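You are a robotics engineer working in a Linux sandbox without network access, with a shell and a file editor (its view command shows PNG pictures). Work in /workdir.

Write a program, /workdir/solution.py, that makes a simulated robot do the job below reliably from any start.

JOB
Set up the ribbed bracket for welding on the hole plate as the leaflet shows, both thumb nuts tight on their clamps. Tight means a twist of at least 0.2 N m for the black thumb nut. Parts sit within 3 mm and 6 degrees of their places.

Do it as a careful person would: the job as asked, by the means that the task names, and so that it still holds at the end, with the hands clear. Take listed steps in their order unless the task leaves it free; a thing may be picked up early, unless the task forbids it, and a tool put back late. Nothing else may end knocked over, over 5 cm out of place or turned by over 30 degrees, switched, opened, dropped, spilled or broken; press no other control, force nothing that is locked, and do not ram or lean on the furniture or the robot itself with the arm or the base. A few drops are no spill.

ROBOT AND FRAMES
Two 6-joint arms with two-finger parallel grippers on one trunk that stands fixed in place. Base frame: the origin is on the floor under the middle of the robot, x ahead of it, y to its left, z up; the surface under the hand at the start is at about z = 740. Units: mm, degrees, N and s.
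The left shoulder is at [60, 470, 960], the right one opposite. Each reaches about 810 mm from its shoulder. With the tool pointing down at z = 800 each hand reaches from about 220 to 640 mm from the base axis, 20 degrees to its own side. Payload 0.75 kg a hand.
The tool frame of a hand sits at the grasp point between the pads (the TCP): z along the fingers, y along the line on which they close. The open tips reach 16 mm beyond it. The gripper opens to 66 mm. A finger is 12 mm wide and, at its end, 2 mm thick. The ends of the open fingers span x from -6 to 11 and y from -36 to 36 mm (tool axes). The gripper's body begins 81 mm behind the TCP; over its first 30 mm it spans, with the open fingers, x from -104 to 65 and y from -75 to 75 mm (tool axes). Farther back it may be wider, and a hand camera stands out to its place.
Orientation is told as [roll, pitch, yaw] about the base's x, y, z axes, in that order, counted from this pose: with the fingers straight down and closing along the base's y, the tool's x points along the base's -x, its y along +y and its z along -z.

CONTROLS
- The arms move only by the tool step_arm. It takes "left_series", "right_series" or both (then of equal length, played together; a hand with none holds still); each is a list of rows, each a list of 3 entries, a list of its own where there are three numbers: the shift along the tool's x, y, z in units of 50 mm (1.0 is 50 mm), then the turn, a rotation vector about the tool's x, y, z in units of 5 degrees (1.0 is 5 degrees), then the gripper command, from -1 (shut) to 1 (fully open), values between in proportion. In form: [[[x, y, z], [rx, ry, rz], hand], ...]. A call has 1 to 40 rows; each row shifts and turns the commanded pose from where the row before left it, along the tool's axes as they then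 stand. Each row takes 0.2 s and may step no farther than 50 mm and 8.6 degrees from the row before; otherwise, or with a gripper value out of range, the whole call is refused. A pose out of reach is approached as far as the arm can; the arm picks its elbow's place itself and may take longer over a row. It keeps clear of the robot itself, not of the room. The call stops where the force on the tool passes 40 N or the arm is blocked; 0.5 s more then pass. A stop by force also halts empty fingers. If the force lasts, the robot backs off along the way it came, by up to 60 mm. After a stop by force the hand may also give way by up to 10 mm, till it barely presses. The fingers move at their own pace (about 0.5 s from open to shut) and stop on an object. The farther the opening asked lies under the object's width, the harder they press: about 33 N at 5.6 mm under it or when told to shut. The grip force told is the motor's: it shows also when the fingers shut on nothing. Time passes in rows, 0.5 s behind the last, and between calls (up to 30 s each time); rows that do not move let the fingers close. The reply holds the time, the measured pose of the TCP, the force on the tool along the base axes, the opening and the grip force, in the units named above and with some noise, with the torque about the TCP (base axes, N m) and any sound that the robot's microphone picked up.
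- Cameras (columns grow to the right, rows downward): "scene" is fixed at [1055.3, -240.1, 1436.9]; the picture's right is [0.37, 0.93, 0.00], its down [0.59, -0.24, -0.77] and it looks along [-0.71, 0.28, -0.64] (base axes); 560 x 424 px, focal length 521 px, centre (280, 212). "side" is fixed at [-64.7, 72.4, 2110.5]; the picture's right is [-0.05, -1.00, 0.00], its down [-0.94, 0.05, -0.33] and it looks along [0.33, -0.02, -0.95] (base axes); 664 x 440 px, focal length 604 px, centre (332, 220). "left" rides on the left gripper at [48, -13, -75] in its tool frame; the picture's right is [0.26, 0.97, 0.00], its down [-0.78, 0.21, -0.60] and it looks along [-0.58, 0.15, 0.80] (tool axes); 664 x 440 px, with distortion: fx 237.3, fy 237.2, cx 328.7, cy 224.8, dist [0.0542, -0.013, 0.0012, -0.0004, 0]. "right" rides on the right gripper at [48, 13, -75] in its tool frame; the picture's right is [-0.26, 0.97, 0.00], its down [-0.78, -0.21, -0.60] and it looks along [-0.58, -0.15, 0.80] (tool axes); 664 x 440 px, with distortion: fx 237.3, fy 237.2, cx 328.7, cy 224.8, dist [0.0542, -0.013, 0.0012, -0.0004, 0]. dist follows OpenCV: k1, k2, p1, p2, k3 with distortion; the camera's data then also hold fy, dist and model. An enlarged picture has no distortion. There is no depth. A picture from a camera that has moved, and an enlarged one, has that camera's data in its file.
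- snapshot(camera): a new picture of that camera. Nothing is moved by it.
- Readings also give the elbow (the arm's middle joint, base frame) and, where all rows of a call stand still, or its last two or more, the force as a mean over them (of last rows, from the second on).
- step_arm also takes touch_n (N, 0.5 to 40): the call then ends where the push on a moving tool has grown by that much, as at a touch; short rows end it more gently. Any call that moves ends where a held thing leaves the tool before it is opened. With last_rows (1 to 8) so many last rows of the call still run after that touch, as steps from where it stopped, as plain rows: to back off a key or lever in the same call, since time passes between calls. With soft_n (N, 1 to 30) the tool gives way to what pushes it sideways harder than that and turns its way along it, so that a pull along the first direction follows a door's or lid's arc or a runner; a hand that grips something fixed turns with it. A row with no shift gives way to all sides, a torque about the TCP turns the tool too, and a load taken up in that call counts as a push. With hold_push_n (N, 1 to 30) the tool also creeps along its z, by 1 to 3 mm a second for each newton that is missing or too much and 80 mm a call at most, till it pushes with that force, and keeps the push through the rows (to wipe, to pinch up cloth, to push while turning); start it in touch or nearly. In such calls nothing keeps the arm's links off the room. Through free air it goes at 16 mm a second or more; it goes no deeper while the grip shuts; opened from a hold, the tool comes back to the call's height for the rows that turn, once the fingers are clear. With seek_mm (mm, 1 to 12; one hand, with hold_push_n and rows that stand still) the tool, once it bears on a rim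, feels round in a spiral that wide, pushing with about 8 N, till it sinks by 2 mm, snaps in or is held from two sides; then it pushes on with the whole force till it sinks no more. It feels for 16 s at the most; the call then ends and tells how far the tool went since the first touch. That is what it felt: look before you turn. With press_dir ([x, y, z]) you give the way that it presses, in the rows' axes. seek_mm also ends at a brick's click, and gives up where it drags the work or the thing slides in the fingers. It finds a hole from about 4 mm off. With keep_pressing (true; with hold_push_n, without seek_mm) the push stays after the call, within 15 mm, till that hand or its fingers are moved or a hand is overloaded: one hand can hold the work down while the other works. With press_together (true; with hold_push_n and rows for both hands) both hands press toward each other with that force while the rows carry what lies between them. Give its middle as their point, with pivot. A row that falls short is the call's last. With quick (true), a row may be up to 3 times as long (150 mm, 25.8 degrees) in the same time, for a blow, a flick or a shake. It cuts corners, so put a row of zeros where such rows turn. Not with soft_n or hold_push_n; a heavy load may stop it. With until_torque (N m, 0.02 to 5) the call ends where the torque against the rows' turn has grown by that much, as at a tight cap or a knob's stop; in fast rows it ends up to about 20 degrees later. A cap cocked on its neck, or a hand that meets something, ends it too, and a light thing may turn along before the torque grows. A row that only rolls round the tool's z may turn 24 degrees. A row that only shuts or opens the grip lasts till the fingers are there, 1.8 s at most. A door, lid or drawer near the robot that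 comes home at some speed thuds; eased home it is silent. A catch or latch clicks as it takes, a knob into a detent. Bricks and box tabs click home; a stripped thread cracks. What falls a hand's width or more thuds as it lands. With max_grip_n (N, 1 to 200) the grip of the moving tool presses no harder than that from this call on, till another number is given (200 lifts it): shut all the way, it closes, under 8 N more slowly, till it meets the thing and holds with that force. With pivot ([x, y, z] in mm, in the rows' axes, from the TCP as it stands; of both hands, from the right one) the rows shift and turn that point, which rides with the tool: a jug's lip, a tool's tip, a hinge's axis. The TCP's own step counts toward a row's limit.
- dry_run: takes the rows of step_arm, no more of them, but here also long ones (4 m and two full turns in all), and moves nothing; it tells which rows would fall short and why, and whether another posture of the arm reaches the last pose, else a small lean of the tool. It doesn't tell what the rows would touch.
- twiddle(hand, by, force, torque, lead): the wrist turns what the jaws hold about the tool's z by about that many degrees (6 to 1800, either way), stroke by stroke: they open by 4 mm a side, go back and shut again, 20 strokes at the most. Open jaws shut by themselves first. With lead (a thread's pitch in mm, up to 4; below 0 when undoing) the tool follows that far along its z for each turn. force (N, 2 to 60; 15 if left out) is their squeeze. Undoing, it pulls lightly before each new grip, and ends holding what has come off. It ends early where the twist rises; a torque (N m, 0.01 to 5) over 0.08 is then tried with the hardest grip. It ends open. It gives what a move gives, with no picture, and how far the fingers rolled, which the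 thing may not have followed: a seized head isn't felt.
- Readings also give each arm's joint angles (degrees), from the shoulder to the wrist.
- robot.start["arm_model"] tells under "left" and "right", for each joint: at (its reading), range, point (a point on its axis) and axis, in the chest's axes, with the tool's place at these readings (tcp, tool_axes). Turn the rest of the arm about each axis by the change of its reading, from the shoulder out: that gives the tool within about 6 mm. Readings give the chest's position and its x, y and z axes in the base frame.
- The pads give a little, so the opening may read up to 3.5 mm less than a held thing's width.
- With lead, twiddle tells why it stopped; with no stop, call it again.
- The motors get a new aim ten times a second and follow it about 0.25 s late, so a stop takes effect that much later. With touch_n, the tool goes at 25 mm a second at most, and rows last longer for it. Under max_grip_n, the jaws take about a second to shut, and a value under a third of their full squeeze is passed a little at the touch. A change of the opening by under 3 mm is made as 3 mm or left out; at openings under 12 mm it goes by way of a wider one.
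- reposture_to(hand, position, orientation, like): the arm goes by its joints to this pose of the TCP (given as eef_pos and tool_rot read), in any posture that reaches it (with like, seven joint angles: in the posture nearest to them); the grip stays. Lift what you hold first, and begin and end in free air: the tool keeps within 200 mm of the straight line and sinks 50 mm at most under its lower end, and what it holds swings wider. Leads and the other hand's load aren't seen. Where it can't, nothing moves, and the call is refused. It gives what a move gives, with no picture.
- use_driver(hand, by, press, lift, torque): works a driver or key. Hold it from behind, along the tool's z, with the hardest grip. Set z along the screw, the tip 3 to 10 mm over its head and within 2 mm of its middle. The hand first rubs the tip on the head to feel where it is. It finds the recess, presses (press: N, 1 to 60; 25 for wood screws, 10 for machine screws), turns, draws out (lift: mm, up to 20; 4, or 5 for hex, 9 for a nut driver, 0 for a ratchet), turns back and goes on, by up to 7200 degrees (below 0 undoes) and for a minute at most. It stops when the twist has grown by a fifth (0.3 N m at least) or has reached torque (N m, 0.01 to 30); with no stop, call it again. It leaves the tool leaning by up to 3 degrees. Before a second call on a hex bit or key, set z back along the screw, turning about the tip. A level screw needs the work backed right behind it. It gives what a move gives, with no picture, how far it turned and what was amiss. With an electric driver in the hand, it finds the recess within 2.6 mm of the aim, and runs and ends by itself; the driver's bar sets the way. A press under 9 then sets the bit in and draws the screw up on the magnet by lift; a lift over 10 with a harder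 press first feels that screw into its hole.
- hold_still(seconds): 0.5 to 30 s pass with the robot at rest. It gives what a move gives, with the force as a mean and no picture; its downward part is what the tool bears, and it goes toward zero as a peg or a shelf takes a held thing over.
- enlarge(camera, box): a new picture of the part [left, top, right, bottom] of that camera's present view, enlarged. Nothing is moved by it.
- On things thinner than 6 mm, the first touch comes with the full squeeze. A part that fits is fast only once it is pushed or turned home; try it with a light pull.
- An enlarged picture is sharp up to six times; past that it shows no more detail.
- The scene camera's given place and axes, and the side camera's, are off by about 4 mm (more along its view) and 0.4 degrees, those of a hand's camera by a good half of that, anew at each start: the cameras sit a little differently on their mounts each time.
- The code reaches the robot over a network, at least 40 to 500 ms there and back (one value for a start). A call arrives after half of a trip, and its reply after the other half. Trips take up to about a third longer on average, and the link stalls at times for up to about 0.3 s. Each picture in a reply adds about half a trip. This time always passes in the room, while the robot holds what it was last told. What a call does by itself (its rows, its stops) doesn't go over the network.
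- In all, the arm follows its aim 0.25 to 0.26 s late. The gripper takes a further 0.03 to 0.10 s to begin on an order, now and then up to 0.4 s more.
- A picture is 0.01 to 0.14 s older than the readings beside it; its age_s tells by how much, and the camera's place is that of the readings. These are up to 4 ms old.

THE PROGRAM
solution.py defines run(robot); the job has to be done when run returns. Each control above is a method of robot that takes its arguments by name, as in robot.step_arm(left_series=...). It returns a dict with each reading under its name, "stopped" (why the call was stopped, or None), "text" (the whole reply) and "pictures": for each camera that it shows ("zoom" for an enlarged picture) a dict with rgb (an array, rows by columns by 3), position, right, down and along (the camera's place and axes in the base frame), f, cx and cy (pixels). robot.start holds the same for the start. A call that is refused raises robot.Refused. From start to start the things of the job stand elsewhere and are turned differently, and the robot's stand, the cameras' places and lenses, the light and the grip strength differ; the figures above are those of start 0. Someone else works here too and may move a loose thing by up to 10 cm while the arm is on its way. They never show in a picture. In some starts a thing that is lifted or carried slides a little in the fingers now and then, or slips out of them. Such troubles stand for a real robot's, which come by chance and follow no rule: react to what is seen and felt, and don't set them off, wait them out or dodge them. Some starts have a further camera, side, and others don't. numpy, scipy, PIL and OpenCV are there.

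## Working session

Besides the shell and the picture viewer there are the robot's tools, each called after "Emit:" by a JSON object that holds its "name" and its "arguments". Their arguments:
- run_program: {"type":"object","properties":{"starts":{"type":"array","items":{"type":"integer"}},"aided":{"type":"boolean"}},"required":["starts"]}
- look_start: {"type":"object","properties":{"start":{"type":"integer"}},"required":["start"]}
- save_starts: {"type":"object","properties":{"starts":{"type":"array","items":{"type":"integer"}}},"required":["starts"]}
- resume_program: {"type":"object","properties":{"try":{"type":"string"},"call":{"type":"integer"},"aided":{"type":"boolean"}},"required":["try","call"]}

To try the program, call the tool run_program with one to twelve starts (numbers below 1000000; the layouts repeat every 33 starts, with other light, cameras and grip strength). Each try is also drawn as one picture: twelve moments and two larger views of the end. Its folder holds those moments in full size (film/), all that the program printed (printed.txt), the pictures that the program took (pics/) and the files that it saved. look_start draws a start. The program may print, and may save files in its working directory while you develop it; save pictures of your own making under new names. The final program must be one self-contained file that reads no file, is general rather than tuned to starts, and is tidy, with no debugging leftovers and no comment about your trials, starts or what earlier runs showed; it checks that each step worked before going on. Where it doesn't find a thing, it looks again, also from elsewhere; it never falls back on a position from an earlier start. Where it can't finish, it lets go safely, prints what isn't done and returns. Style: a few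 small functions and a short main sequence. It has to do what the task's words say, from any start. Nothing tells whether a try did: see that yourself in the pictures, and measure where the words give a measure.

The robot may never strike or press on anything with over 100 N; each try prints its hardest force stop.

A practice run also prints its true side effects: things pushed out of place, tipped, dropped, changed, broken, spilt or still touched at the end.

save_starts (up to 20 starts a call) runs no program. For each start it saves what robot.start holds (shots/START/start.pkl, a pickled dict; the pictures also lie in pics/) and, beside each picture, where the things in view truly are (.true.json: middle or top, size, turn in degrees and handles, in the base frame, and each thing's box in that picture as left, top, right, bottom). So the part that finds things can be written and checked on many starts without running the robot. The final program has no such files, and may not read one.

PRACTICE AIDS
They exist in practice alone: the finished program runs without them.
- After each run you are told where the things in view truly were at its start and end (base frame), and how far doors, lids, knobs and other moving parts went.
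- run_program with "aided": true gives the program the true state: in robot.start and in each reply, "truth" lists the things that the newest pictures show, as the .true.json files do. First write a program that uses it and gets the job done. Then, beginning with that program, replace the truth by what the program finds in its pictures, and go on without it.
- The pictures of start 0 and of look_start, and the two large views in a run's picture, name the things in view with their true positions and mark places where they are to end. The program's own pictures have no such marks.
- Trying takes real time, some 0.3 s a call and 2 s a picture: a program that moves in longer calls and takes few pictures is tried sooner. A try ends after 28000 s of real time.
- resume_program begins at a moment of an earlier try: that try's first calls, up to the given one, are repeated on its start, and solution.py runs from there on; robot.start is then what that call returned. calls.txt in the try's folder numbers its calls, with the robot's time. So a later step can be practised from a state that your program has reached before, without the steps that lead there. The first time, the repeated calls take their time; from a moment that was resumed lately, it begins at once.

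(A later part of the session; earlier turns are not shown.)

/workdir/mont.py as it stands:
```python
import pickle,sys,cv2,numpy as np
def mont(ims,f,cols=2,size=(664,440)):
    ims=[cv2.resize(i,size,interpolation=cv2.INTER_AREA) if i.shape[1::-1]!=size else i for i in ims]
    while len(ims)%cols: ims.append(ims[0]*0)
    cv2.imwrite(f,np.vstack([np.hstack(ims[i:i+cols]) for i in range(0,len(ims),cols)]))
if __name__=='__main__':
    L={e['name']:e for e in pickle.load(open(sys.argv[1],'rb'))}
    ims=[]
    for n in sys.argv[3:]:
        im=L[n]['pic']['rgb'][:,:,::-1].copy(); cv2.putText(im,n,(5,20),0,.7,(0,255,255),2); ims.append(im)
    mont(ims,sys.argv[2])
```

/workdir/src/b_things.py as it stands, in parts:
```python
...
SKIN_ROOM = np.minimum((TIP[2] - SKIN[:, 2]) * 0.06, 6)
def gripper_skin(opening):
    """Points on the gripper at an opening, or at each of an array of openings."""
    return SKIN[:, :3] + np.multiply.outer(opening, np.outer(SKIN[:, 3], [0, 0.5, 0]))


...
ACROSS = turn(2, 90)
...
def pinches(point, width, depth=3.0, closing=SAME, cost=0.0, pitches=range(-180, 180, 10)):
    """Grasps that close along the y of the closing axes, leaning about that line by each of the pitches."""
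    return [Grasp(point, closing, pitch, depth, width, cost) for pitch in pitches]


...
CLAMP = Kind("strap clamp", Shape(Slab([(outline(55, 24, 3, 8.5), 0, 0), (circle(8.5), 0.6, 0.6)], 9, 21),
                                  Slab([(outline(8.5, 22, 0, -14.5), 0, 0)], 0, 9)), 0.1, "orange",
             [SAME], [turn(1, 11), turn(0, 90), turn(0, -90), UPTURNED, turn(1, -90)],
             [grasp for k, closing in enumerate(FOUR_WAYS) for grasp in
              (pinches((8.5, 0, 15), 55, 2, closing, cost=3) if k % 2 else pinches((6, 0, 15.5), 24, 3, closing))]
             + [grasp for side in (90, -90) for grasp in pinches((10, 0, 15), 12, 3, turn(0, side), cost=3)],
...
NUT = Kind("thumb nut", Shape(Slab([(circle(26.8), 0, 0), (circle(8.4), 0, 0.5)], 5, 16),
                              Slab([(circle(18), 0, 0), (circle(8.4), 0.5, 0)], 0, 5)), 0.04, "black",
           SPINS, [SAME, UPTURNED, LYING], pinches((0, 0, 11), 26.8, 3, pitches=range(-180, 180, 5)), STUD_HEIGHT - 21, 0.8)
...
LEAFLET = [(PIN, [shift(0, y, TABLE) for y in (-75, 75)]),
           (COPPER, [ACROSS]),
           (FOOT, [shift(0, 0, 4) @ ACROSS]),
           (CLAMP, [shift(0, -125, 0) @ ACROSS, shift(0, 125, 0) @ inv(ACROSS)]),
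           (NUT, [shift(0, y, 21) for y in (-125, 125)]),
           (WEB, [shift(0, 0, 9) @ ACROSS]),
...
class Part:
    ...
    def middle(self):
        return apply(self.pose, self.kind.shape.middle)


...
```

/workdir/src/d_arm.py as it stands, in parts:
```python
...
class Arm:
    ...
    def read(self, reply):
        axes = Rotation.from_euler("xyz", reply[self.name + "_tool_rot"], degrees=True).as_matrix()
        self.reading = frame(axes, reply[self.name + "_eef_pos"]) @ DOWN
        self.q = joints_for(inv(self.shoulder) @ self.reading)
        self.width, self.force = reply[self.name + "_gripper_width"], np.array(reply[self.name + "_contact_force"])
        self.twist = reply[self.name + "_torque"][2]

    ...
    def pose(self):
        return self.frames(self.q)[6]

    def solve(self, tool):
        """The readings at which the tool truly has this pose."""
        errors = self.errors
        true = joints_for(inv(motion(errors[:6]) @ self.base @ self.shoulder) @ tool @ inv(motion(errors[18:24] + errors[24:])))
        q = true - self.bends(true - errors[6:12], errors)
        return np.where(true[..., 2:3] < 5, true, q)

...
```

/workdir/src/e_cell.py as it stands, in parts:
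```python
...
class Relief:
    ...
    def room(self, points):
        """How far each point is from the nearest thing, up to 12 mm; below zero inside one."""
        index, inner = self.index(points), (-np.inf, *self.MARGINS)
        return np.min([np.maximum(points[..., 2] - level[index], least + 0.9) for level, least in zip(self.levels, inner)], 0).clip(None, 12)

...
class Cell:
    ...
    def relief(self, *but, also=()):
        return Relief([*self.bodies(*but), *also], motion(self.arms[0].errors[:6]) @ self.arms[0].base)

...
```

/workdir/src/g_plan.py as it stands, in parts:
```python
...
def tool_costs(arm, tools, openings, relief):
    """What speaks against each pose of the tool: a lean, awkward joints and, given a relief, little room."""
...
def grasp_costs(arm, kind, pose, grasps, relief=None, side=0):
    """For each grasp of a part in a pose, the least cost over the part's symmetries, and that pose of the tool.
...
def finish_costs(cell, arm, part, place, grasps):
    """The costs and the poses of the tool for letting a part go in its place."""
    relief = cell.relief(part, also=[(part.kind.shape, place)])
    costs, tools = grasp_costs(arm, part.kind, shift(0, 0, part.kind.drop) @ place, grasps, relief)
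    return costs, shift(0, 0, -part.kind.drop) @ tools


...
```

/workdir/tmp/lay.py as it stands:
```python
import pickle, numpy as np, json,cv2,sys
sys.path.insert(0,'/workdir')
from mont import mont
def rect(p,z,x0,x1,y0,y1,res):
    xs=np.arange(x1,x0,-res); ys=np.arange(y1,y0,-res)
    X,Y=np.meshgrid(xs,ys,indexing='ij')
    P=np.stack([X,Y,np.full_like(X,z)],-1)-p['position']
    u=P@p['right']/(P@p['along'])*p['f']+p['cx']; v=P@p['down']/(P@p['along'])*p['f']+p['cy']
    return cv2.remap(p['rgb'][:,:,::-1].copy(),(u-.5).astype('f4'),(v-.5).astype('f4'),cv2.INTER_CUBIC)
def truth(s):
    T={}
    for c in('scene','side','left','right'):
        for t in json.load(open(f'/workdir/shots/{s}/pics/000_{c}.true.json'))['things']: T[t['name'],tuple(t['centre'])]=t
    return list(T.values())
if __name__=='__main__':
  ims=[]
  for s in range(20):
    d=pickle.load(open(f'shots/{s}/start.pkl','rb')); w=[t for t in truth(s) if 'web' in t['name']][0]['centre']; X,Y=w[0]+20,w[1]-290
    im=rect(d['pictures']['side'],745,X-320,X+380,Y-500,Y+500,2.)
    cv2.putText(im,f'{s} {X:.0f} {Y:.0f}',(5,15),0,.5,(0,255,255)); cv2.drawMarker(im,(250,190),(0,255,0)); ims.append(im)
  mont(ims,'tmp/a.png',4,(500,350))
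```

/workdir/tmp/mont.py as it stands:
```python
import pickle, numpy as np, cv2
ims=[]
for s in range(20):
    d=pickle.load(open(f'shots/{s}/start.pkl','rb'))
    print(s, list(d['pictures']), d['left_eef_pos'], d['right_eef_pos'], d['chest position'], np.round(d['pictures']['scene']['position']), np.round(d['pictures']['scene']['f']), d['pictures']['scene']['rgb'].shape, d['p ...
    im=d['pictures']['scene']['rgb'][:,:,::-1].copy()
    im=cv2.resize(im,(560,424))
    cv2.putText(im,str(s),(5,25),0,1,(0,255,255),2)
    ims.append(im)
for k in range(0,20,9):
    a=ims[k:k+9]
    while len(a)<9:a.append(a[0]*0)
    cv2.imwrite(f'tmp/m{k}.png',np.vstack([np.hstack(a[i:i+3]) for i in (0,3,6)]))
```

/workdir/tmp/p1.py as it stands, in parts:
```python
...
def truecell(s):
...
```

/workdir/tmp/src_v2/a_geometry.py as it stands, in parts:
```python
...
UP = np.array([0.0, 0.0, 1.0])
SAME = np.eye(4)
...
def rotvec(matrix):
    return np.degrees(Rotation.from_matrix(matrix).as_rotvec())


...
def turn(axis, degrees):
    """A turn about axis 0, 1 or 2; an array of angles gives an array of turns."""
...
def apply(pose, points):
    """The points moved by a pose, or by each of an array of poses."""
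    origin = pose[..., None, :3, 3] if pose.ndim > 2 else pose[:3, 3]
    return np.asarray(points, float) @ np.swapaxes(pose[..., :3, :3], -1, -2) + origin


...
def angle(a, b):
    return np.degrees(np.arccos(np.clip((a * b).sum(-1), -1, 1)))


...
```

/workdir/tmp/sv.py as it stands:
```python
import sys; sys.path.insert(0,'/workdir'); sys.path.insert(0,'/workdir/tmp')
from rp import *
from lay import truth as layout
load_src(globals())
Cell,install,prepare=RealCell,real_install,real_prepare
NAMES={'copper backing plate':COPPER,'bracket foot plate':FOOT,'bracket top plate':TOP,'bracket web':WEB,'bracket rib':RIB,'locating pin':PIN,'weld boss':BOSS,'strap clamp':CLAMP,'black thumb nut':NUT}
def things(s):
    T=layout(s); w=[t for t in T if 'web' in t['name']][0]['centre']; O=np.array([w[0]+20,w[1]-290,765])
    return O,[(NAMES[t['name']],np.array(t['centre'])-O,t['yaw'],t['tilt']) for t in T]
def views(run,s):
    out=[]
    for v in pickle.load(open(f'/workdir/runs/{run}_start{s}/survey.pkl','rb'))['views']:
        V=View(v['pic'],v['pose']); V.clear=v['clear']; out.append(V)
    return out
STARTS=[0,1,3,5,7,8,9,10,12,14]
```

```bash
cd /workdir && export OMP_NUM_THREADS=1 && (python3 tmp/p1.py 0 1 2 3 4 5 6 7 8 9 > tmp/o1.txt & python3 tmp/p1.py 10 11 12 13 14 15 16 17 18 19 > tmp/o2.txt; wait); cat tmp/o1.txt tmp/o2.txt; python3 tmp/lay.py
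```

```text
0 [440.  70.] pin 0.2 r 10>10 | pin 0.0 l 0>0 | copper 3.3 r 30>30 | foot 1.9 r 30>30 | clamp 0.1 r 1>10 | clamp 11.6 l 15>15 SET DOWN | nut 0.0 r 5>5 | nut 0.0 l 0>0 | web 0.0 l 0>0 | rib 0.8 l 15>15 | rib 0.8 l 15>15 | rib 0.8 l 15>15 | rib 0.8 l 15>15 | top 2.1 r 30>30 | boss 5.0 l 25>25 | boss 0.0 l 0>0
1 [ 540. -130.] pin 0.0 r 0>0 | pin 1.7 r 30>30 | copper 1.2 r 10>10 | foot 0.5 r 10>10 | clamp 0.1 r 1>10 | clamp 6.1 l 29>40 | nut 0.0 r 0>0 | nut inf | web 9.3 l 20>20 HAND OVER | rib 10.0 l 30>30 HAND OVER | rib 10.0 l 30>30 HAND OVER | rib 10.0 l 30>30 HAND OVER | rib 10.1 l 30>30 HAND OVER | top inf | boss 11.7 l 40>50 SET DOWN | boss 4.2 l 45>45
2 [540. -30.] pin 9.6 l 60>60 | pin 0.9 l 20>20 | copper 3.2 r 35>35 | foot 2.4 r 35>35 | clamp 0.1 r 1>10 | clamp 6.5 r 1>1 SET DOWN | nut 0.1 r 5>5 | nut inf | web 4.7 l 45>45 | rib 10.0 l 30>30 HAND OVER | rib 10.1 l 30>30 HAND OVER | rib 5.8 l 45>45 | rib 3.4 l 30>30 | top inf | boss 1.3 r 25>25 | boss 1.3 l 25>25
3 [490.  20.] pin 1.8 l 30>30 | pin 0.1 l 0>0 | copper 2.8 r 30>30 | foot 2.8 r 25>25 | clamp 0.1 r 1>10 | clamp 0.1 l 1>10 | nut 1.3 r 25>25 | nut 1.1 l 25>25 | web 0.9 l 20>20 | rib 3.8 l 35>35 | rib 2.1 l 25>25 | rib 1.3 l 15>15 | rib 0.9 l 15>15 | top 4.4 r 37>30 | boss 0.4 r 15>15 | boss 0.8 l 20>20
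4 [540. -80.] pin 0.2 r 10>10 | pin 1.6 l 30>30 | copper 1.6 r 20>20 | foot 1.4 r 20>20 | clamp 6.1 l 5>1 SET DOWN | clamp 3.6 l 19>30 | nut 0.0 r 0>0 | nut 1.8 l 30>30 | web 9.3 l 20>20 HAND OVER | rib 10.0 l 30>30 HAND OVER | rib 10.0 l 30>30 HAND OVER | rib 10.1 l 30>30 HAND OVER | rib 8.0 l 50>50 | top 1.2 r 25>25 | boss 0.2 r 10>10 | boss 1.6 r 25>25
5 [440.  70.] pin 2.9 l 20>20 | pin 0.0 l 0>0 | copper 2.4 r 30>30 | foot 1.9 r 30>30 | clamp 0.4 r 9>20 | clamp 0.1 l 2>0 | nut 0.8 r 15>15 | nut 1.0 l 25>25 | web 0.0 l 0>0 | rib 0.8 l 15>15 | rib 0.8 l 15>15 | rib 0.8 l 15>15 | rib 0.8 l 15>15 | top 2.1 r 30>30 | boss 2.0 l 20>20 | boss 0.0 l 0>0
6 [440.  70.] pin 0.5 l 10>10 | pin 0.0 l 0>0 | copper 2.4 r 30>30 | foot 1.9 r 30>30 | clamp 0.4 r 9>20 | clamp 11.6 l 15>15 SET DOWN | nut 0.0 r 5>5 | nut 0.0 l 0>0 | web 0.0 l 0>0 | rib 0.8 l 15>15 | rib 0.8 l 15>15 | rib 0.8 l 15>15 | rib 0.8 l 15>15 | top 2.7 r 30>30 | boss 1.4 r 25>25 | boss 0.0 l 0>0
7 [440.  70.] pin 0.5 l 10>10 | pin 0.0 l 0>0 | copper 2.4 r 30>30 | foot 2.0 r 30>30 | clamp 0.1 r 1>10 | clamp 0.7 l 9>10 | nut 0.0 r 5>5 | nut 0.2 l 10>10 | web 0.0 l 0>0 | rib 0.8 l 15>15 | rib 0.8 l 15>15 | rib 0.8 l 15>15 | rib 0.8 l 15>15 | top 2.1 r 30>30 | boss 5.5 l 20>20 | boss 0.0 l 5>5
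8 [540.  70.] pin 1.6 l 30>30 | pin 1.5 l 30>30 | copper 12.4 r 30>30 HAND OVER 3s | foot 11.8 r 30>30 HAND OVER 4s | clamp 1.2 r 19>30 | clamp 0.1 l 1>10 | nut 1.1 r 25>25 | nut 0.0 l 0>0 | web 1.2 l 25>25 | rib 2.8 l 30>30 | rib 1.8 l 25>25 | rib 1.9 l 25>25 | rib 1.8 l 15>15 | top 15.9 r 35>35 HAND OVER 4s | boss 1.7 l 30>30 | boss 0.2 l 10>10
9 [440.  70.] pin 0.7 l 20>20 | pin 0.7 l 20>20 | copper 3.0 r 30>30 | foot 1.9 r 30>30 | clamp 3.7 r 39>50 | clamp 0.2 l 1>0 | nut 0.0 r 5>5 | nut 0.0 l 0>0 | web 0.0 l 0>0 | rib 0.8 l 15>15 | rib 0.8 l 15>15 | rib 0.8 l 15>15 | rib 0.8 l 15>15 | top 2.1 r 30>30 | boss 1.6 l 15>15 | boss 0.4 l 5>5
10 [490.  20.] pin 0.2 r 10>10 | pin 0.1 l 0>0 | copper 2.4 r 30>30 | foot 1.8 r 30>30 | clamp 1.6 r 19>30 | clamp 0.1 l 1>10 | nut 0.0 r 5>5 | nut 0.2 l 10>10 | web 0.9 l 20>20 | rib 3.8 l 35>35 | rib 2.1 l 25>25 | rib 1.3 l 15>15 | rib 0.9 l 15>15 | top 3.8 r 42>35 | boss 4.6 l 30>60 | boss 4.4 l 25>25
11 [540.  20.] pin 0.7 r 20>20 | pin 0.6 l 10>10 | copper 6.2 r 45>45 | foot 6.7 r 40>40 | clamp inf | clamp 0.2 l 10>10 | nut 1.6 r 30>30 | nut inf | web 2.7 l 35>35 | rib 7.0 l 50>50 | rib 4.2 l 35>35 | rib 2.4 l 25>25 | rib 1.9 l 25>25 | top 5.9 r 45>45 | boss 1.2 r 25>25 | boss 0.7 l 20>20
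12 [490.  20.] pin 1.8 l 30>30 | pin 0.2 l 0>0 | copper 2.4 r 30>30 | foot 2.6 r 30>30 | clamp 0.1 r 1>10 | clamp 1.6 l 11>0 | nut 0.0 r 5>5 | nut 0.0 l 0>0 | web 0.9 l 20>20 | rib 3.8 l 35>35 | rib 2.1 l 25>25 | rib 1.3 l 15>15 | rib 0.9 l 15>15 | top 3.2 r 41>35 | boss 1.9 l 30>30 | boss 0.2 l 10>10
13 [490.  70.] pin 0.8 l 20>20 | pin 0.0 l 0>0 | copper 5.0 r 45>45 | foot 5.1 r 40>40 | clamp 1.0 r 1>10 | clamp 0.1 l 1>10 | nut 8.2 l 45>45 | nut 0.0 l 0>0 | web 0.2 l 10>10 | rib 1.5 l 20>20 | rib 1.1 l 15>15 | rib 0.9 l 15>15 | rib 0.8 l 15>15 | top 12.6 r 42>35 | boss 0.8 l 20>20 | boss 0.0 l 0>0
14 [590.  70.] pin 3.2 l 40>40 | pin 0.7 l 20>20 | copper 15.9 r 30>30 HAND OVER 3s | foot 14.9 r 30>30 HAND OVER 4s | clamp inf | clamp 6.7 r 9>9 SET DOWN | nut 2.9 r 35>35 | nut inf | web 4.2 l 40>40 | rib 6.0 l 40>40 | rib 3.9 l 35>35 | rib 2.3 l 25>25 | rib 1.7 l 25>25 | top inf | boss 4.2 r 40>40 | boss 0.8 l 20>20
15 [490.  20.] pin 1.3 r 20>20 | pin 0.1 l 0>0 | copper 3.3 r 35>35 | foot 1.8 r 30>30 | clamp 0.1 r 1>10 | clamp 1.2 l 19>30 | nut 0.0 r 5>5 | nut inf | web 0.9 l 20>20 | rib 3.8 l 35>35 | rib 2.1 l 25>25 | rib 1.3 l 15>15 | rib 0.9 l 15>15 | top 2.1 r 30>30 | boss 0.4 r 15>15 | boss 0.9 l 20>20
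16 [490.  20.] pin 1.8 l 30>30 | pin 0.1 l 0>0 | copper 2.4 r 30>30 | foot 1.8 r 30>30 | clamp 0.1 r 1>10 | clamp 3.0 l 21>10 | nut 0.0 r 5>5 | nut 8.1 r 35>35 SET DOWN | web 0.9 l 20>20 | rib 3.8 l 35>35 | rib 2.1 l 25>25 | rib 1.3 l 15>15 | rib 0.9 l 15>15 | top 4.2 r 42>35 | boss 3.3 l 30>30 | boss 0.2 l 10>10
17 [440.  20.] pin 0.4 r 10>10 | pin 0.0 l 0>0 | copper 1.6 r 15>15 | foot 0.7 r 20>20 | clamp 9.2 r 41>41 SET DOWN | clamp 0.2 l 1>0 | nut 0.4 r 15>15 | nut 0.0 l 0>0 | web 0.2 l 10>10 | rib 1.8 l 20>20 | rib 0.9 l 15>15 | rib 0.8 l 15>15 | rib 0.8 l 15>15 | top 0.8 r 20>20 | boss 1.0 l 20>20 | boss 0.0 l 0>0
18 [440.  70.] pin 0.5 l 10>10 | pin 0.2 l 10>10 | copper 2.6 r 30>30 | foot 1.9 r 30>30 | clamp 0.1 r 1>10 | clamp 0.1 l 5>0 | nut 0.0 r 5>5 | nut 0.7 l 20>20 | web 0.0 l 0>0 | rib 0.8 l 15>15 | rib 0.8 l 15>15 | rib 0.8 l 15>15 | rib 0.8 l 15>15 | top 3.9 r 41>35 | boss 0.4 l 10>10 | boss 0.2 l 10>10
19 [490. -80.] pin 2.0 r 30>30 | pin 0.7 r 20>20 | copper 1.4 r 5>5 | foot 0.8 r 5>5 | clamp 0.1 r 1>10 | clamp 6.4 r 1>1 SET DOWN | nut 0.0 r 0>0 | nut 2.5 r 35>35 | web 3.9 l 40>40 | rib 10.0 l 30>30 HAND OVER | rib 10.0 l 30>30 HAND OVER | rib 8.4 l 50>50 | rib 4.5 l 35>35 | top 0.3 r 4>10 | boss 7.4 l 50>50 | boss 1.4 l 25>25
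```

View /workdir/tmp/a.png

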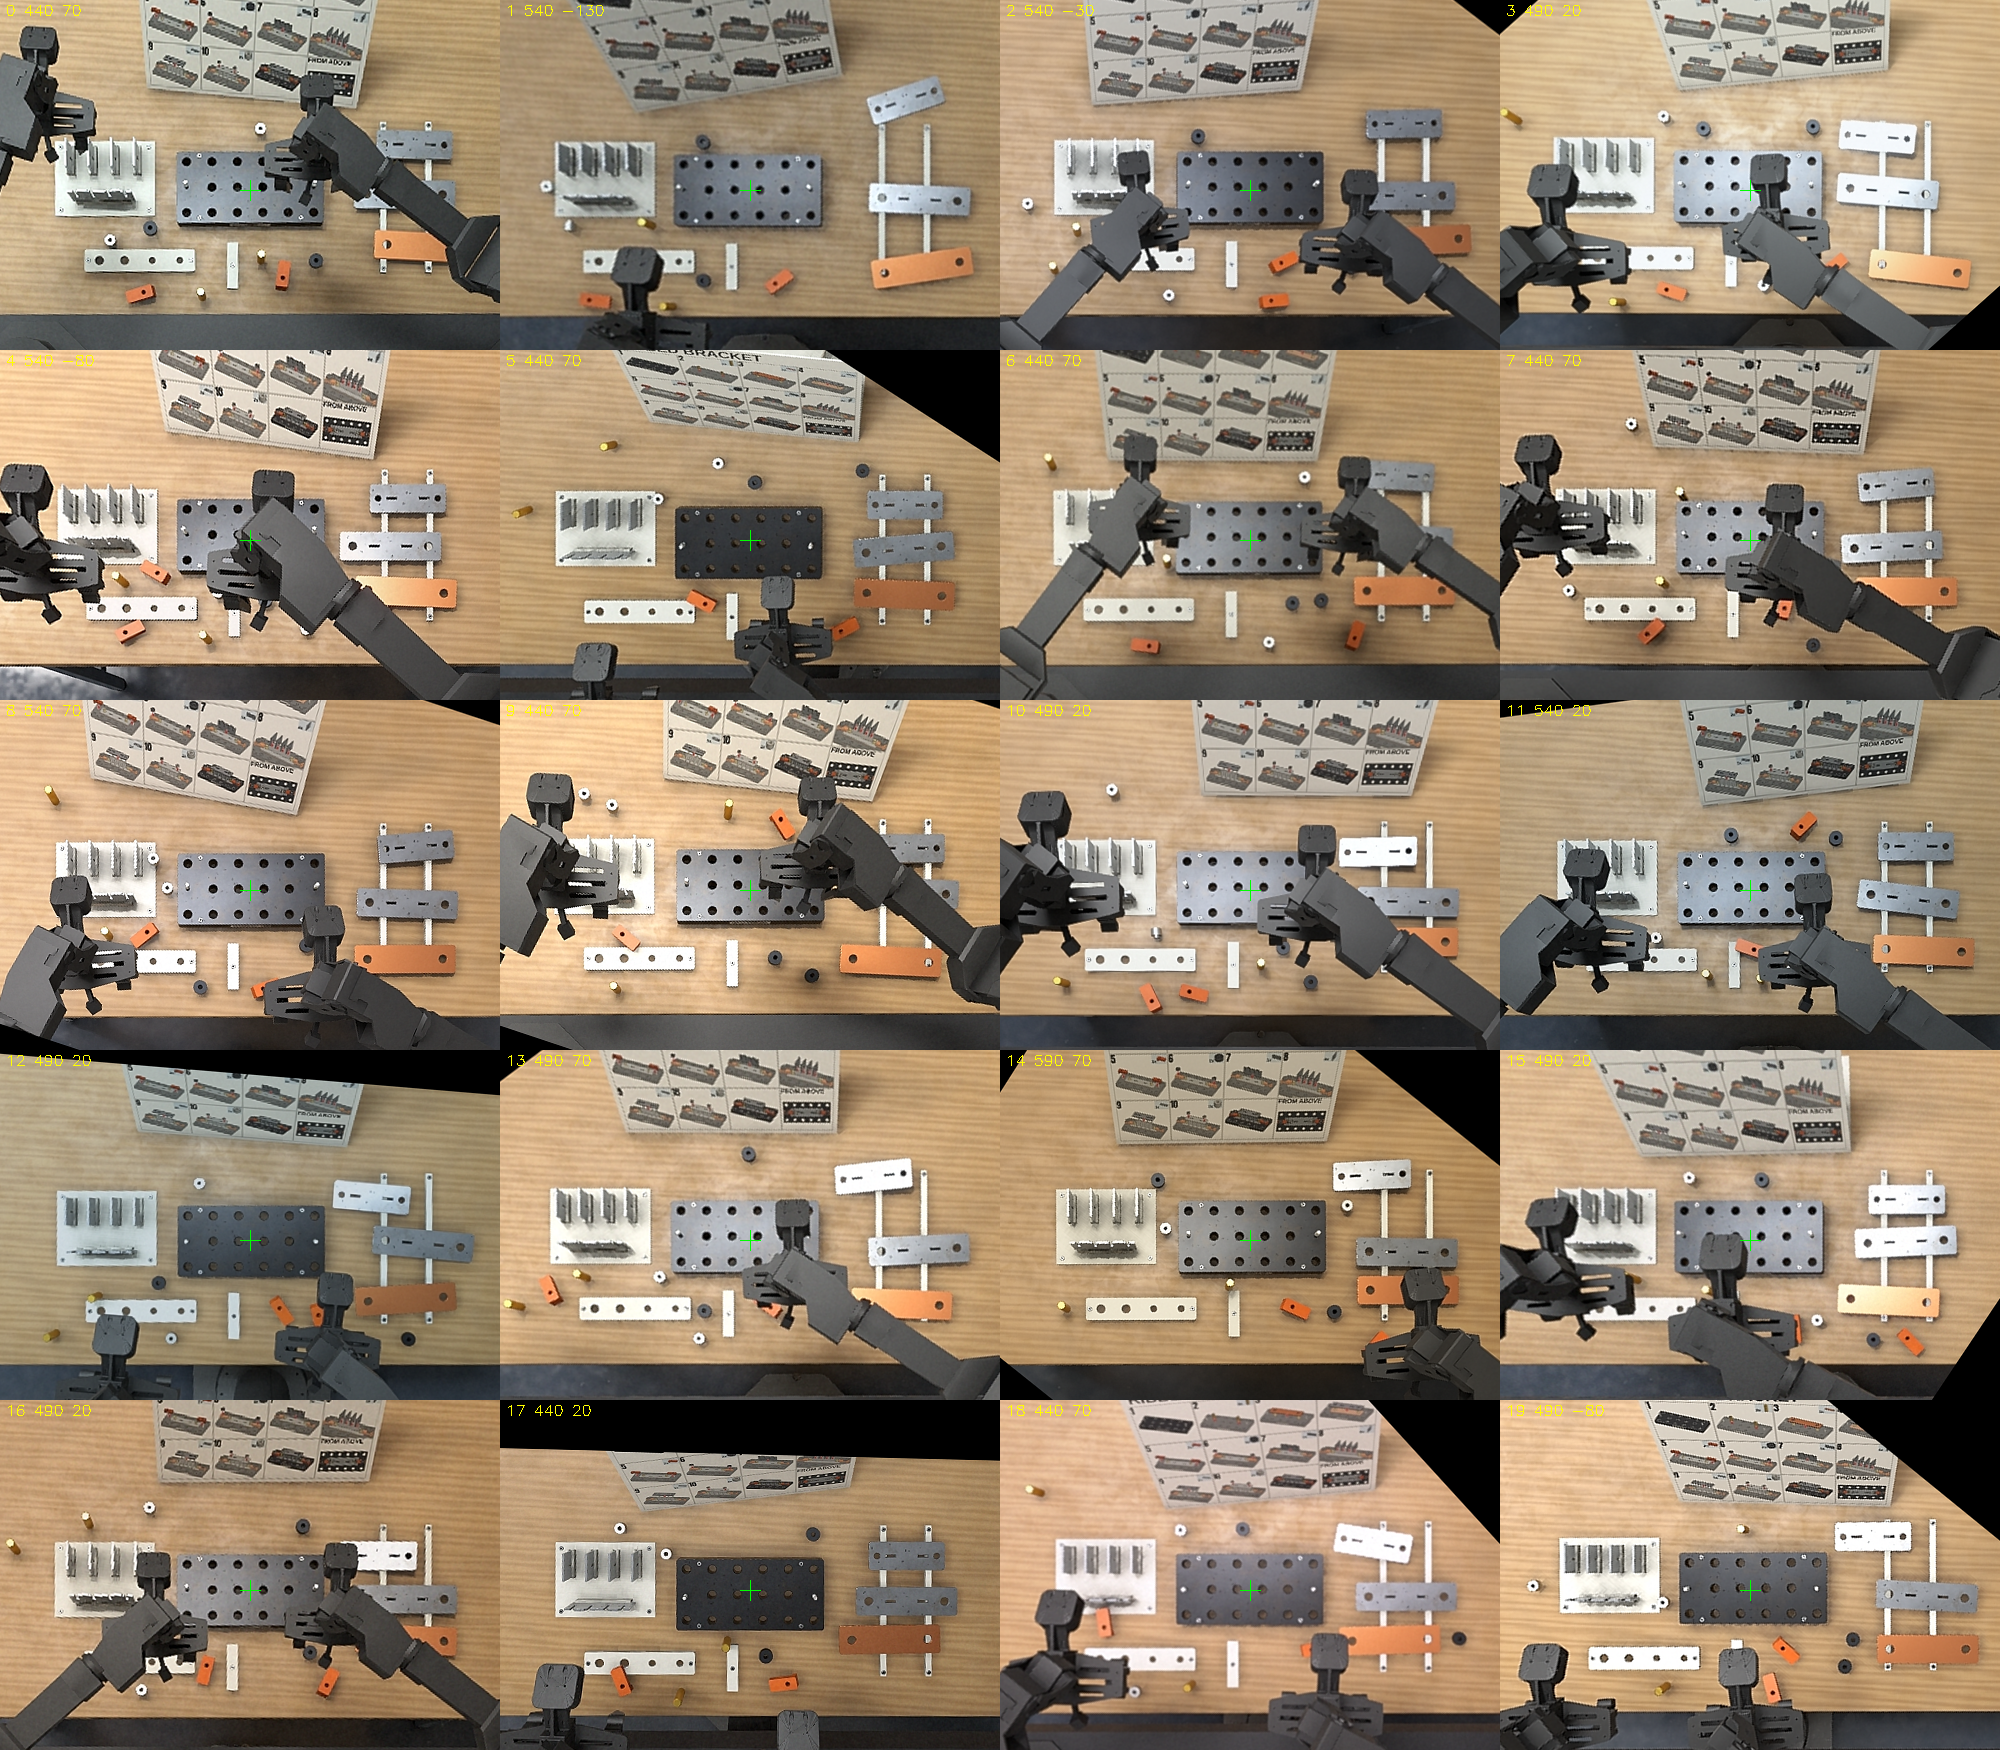

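```bash
cd /workdir && export OMP_NUM_THREADS=1 && cat > tmp/p4.py <<'E'
exec(open('/workdir/tmp/p1.py').read().split("if __name__")[0])
def picks(cell,part,grasps,relief=True):
    rel=cell.relief(part,also=[part.body]) if relief else None
    return [(lambda c,t:f"{a.name[0]} {c.min():.1f}"+(f"({angle(t[c.argmin()][:3,2],-UP):.0f})" if np.isfinite(c.min()) else ''))(*grasp_costs(a,part.kind,part.pose,grasps,rel)) for a in cell.arms]
for s in map(int,sys.argv[1:]):
    cell=truecell(s); bare={p:picks(cell,p,p.kind.grasps) for p in cell.parts}; free={p:picks(cell,p,p.kind.grasps,False) for p in cell.parts}
    for kind,places in LEAFLET:
        for place in places:
            part=min((p for p in cell.parts if p.kind is kind and p.place is None),key=lambda p:p.middle[1])
            now=picks(cell,part,kind.grasps); fin=[f"{a.name[0]} {finish_costs(cell,a,part,place,kind.grasps)[0].min():.1f}" for a in cell.arms]
            val=lambda L:min(float(x.split()[1].split('(')[0]) for x in L)
            if max(val(now),val(fin))>4.5: print(s,kind.name,part.middle.round(),'no relief',free[part],'bare',bare[part],'now',now,'finish',fin)
            part.pose=part.place=place
E
python3 tmp/p4.py 0 1 2 7 11 13 14 15 16
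```

```text
1 thumb nut [ 98.  92. -16.] no relief ['l inf', 'r 3.4(45)'] bare ['l inf', 'r inf'] now ['l inf', 'r inf'] finish ['l 1.3', 'r 1.1']
1 top plate [ 184. -313.  -22.] no relief ['l inf', 'r inf'] bare ['l inf', 'r inf'] now ['l inf', 'r inf'] finish ['l inf', 'r 0.1']
2 thumb nut [105. 102. -16.] no relief ['l 2.1(40)', 'r inf'] bare ['l inf', 'r inf'] now ['l inf', 'r inf'] finish ['l 0.3', 'r inf']
2 top plate [ 128. -308.  -12.] no relief ['l inf', 'r inf'] bare ['l inf', 'r inf'] now ['l inf', 'r inf'] finish ['l 2.1', 'r 1.0']
7 weld boss [224. 235. -13.] no relief ['l 0.3(20)', 'r inf'] bare ['l 5.2(20)', 'r inf'] now ['l 5.2(20)', 'r inf'] finish ['l 0.2', 'r 0.3']
11 strap clamp [ 129. -105.  -14.] no relief ['l inf', 'r 3.2(41)'] bare ['l inf', 'r inf'] now ['l inf', 'r inf'] finish ['l inf', 'r 0.3']
11 thumb nut [108.  41. -16.] no relief ['l 2.9(45)', 'r inf'] bare ['l inf', 'r inf'] now ['l inf', 'r inf'] finish ['l 0.1', 'r inf']
13 thumb nut [166.  -6. -16.] no relief ['l 3.3(45)', 'r inf'] bare ['l 5.1(45)', 'r inf'] now ['l 5.1(45)', 'r inf'] finish ['l 1.6', 'r 0.2']
14 strap clamp [-212. -248.  -14.] no relief ['l 3.7(51)', 'r 0.0(1)'] bare ['l 3.9(51)', 'r 0.0(1)'] now ['l 3.9(51)', 'r 0.0(1)'] finish ['l inf', 'r inf']
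14 thumb nut [115. 186. -16.] no relief ['l 1.0(35)', 'r inf'] bare ['l inf', 'r inf'] now ['l inf', 'r inf'] finish ['l 0.2', 'r inf']
14 top plate [ 123. -239.  -14.] no relief ['l inf', 'r inf'] bare ['l inf', 'r inf'] now ['l inf', 'r inf'] finish ['l 2.0', 'r inf']
15 thumb nut [115. -23. -16.] no relief ['l 3.4(45)', 'r 3.1(45)'] bare ['l inf', 'r 5.5(45)'] now ['l inf', 'r inf'] finish ['l 0.0', 'r inf']
```

```bash
cd /workdir && export OMP_NUM_THREADS=1 && cat > tmp/p5.py <<'E'
exec(open('/workdir/tmp/p4.py').read().split("for s in map")[0])
def G(kind,pt,w,d,op,closing=SAME):
    gs=[g for g in pinches(pt,w,d,closing,pitches=range(-60,61,3))]
    for g in gs: g.opening=min(w+op,66)
    return gs
NUT.turns=turn(2,np.arange(0,360,7.5))
for s,kind in ((1,NUT),(2,NUT),(11,NUT),(13,NUT),(14,NUT),(15,NUT),(11,CLAMP)):
    cell=truecell(s); part=max((p for p in cell.parts if p.kind is kind),key=lambda p:p.middle[0])
    if kind is NUT: V={f'z{z} d{d} o{op}':G(kind,(0,0,z),27.4,d,op) for z,d,op in((11,3,13),(13,4,10),(16,4.5,10),(18.5,4,8))}
    else: V={f'x{x} z{z} d{d} o{op}':G(kind,(x,0,z),24,d,op) for x in(-10,6,28) for z,d,op in((15.5,3,13),(21,4.5,10))}|{f'L z{z}':G(kind,(8.5,0,z),55,3,10,ACROSS)+G(kind,(8.5,0,z),55,3,10,inv(ACROSS)) for z in(15,20)}
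    print(s,part.middle.round(),rotvec(part.pose[:3,:3]).round(),{k:[x for x in picks(cell,part,g) if 'inf' not in x] for k,g in V.items()})
cell=truecell(14); place=LEAFLET[3][1][0]; arm=cell.arms[1]
for g in CLAMP.grasps:
    t=place@g.pose; lean=angle(t[:3,2],-UP)
    if 35<lean<61 and arm.solve(t)[2]>8: print(g.width,round(lean),arm.solve(t).round(),tool_costs(arm,t[None],g.opening,None),(cell.relief().room(apply(t,gripper_skin(g.opening)))-SKIN_ROOM).min())
E
python3 tmp/p5.py
```

```text
1 [ 98.  92. -16.] [  -0.   -0. -174.] {'z11 d3 o13': [], 'z13 d4 o10': [], 'z16 d4.5 o10': [], 'z18.5 d4 o8': []}
2 [105. 102. -16.] [  0.   0. -60.] {'z11 d3 o13': [], 'z13 d4 o10': [], 'z16 d4.5 o10': ['l 4.6(39)'], 'z18.5 d4 o8': ['l 3.3(42)']}
11 [108.  41. -16.] [  -0.   -0. -122.] {'z11 d3 o13': [], 'z13 d4 o10': [], 'z16 d4.5 o10': ['l 4.6(42)'], 'z18.5 d4 o8': ['l 3.3(42)']}
13 [166.  -6. -16.] [  -0.   -0. -121.] {'z11 d3 o13': ['l 5.1(45)'], 'z13 d4 o10': ['l 5.2(45)'], 'z16 d4.5 o10': ['l 4.8(45)'], 'z18.5 d4 o8': ['l 4.8(45)']}
14 [115. 186. -16.] [ 0.  0. 68.] {'z11 d3 o13': [], 'z13 d4 o10': ['l 4.1(45)'], 'z16 d4.5 o10': ['l 3.7(45)'], 'z18.5 d4 o8': ['l 2.8(30)']}
15 [115. -23. -16.] [  0.   0. 179.] {'z11 d3 o13': ['l 6.1(42)', 'r 5.5(42)'], 'z13 d4 o10': ['l 5.4(45)', 'r 3.9(42)'], 'z16 d4.5 o10': ['l 4.6(45)', 'r 3.7(42)'], 'z18.5 d4 o8': ['l 3.5(45)', 'r 3.1(42)']}
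11 [ 129. -105.  -14.] [-13.   5. 136.] {'x-10 z15.5 d3 o13': [], 'x-10 z21 d4.5 o10': [], 'x6 z15.5 d3 o13': [], 'x6 z21 d4.5 o10': [], 'x28 z15.5 d3 o13': [], 'x28 z21 d4.5 o10': [], 'L z15': [], 'L z20': []}
24 60 [ 24.  -9.  30.  67.  59. -99.] [inf] 6.0
24 50 [ 26.  -9.  24.  53.  60. -86.] [inf] 6.0
24 40 [ 28.  -5.  11.  38.  66. -72.] [inf] 6.0
55 40 [  47.  -17.   36.  -40.   48. -111.] [1.79] 6.0
55 50 [ 49. -18.  44. -59.  42. -92.] [2.11] -0.11864900546331825
55 60 [ 51. -17.  49. -80.  43. -73.] [3.08] -24.183942239621945
24 40 [ 28.  -7.  15.  39.  65. 106.] [inf] 6.0
24 50 [26. -9. 26. 53. 59. 92.] [inf] 5.525943603356001
24 60 [24. -9. 30. 68. 59. 80.] [inf] -20.16471820493489
55 60 [ 51. -18.  49. -79.  43. 106.] [3.05] 6.0
55 50 [ 49. -18.  43. -58.  43.  86.] [2.11] 6.0
55 40 [ 47. -16.  34. -39.  49.  67.] [2.03] 6.0
```

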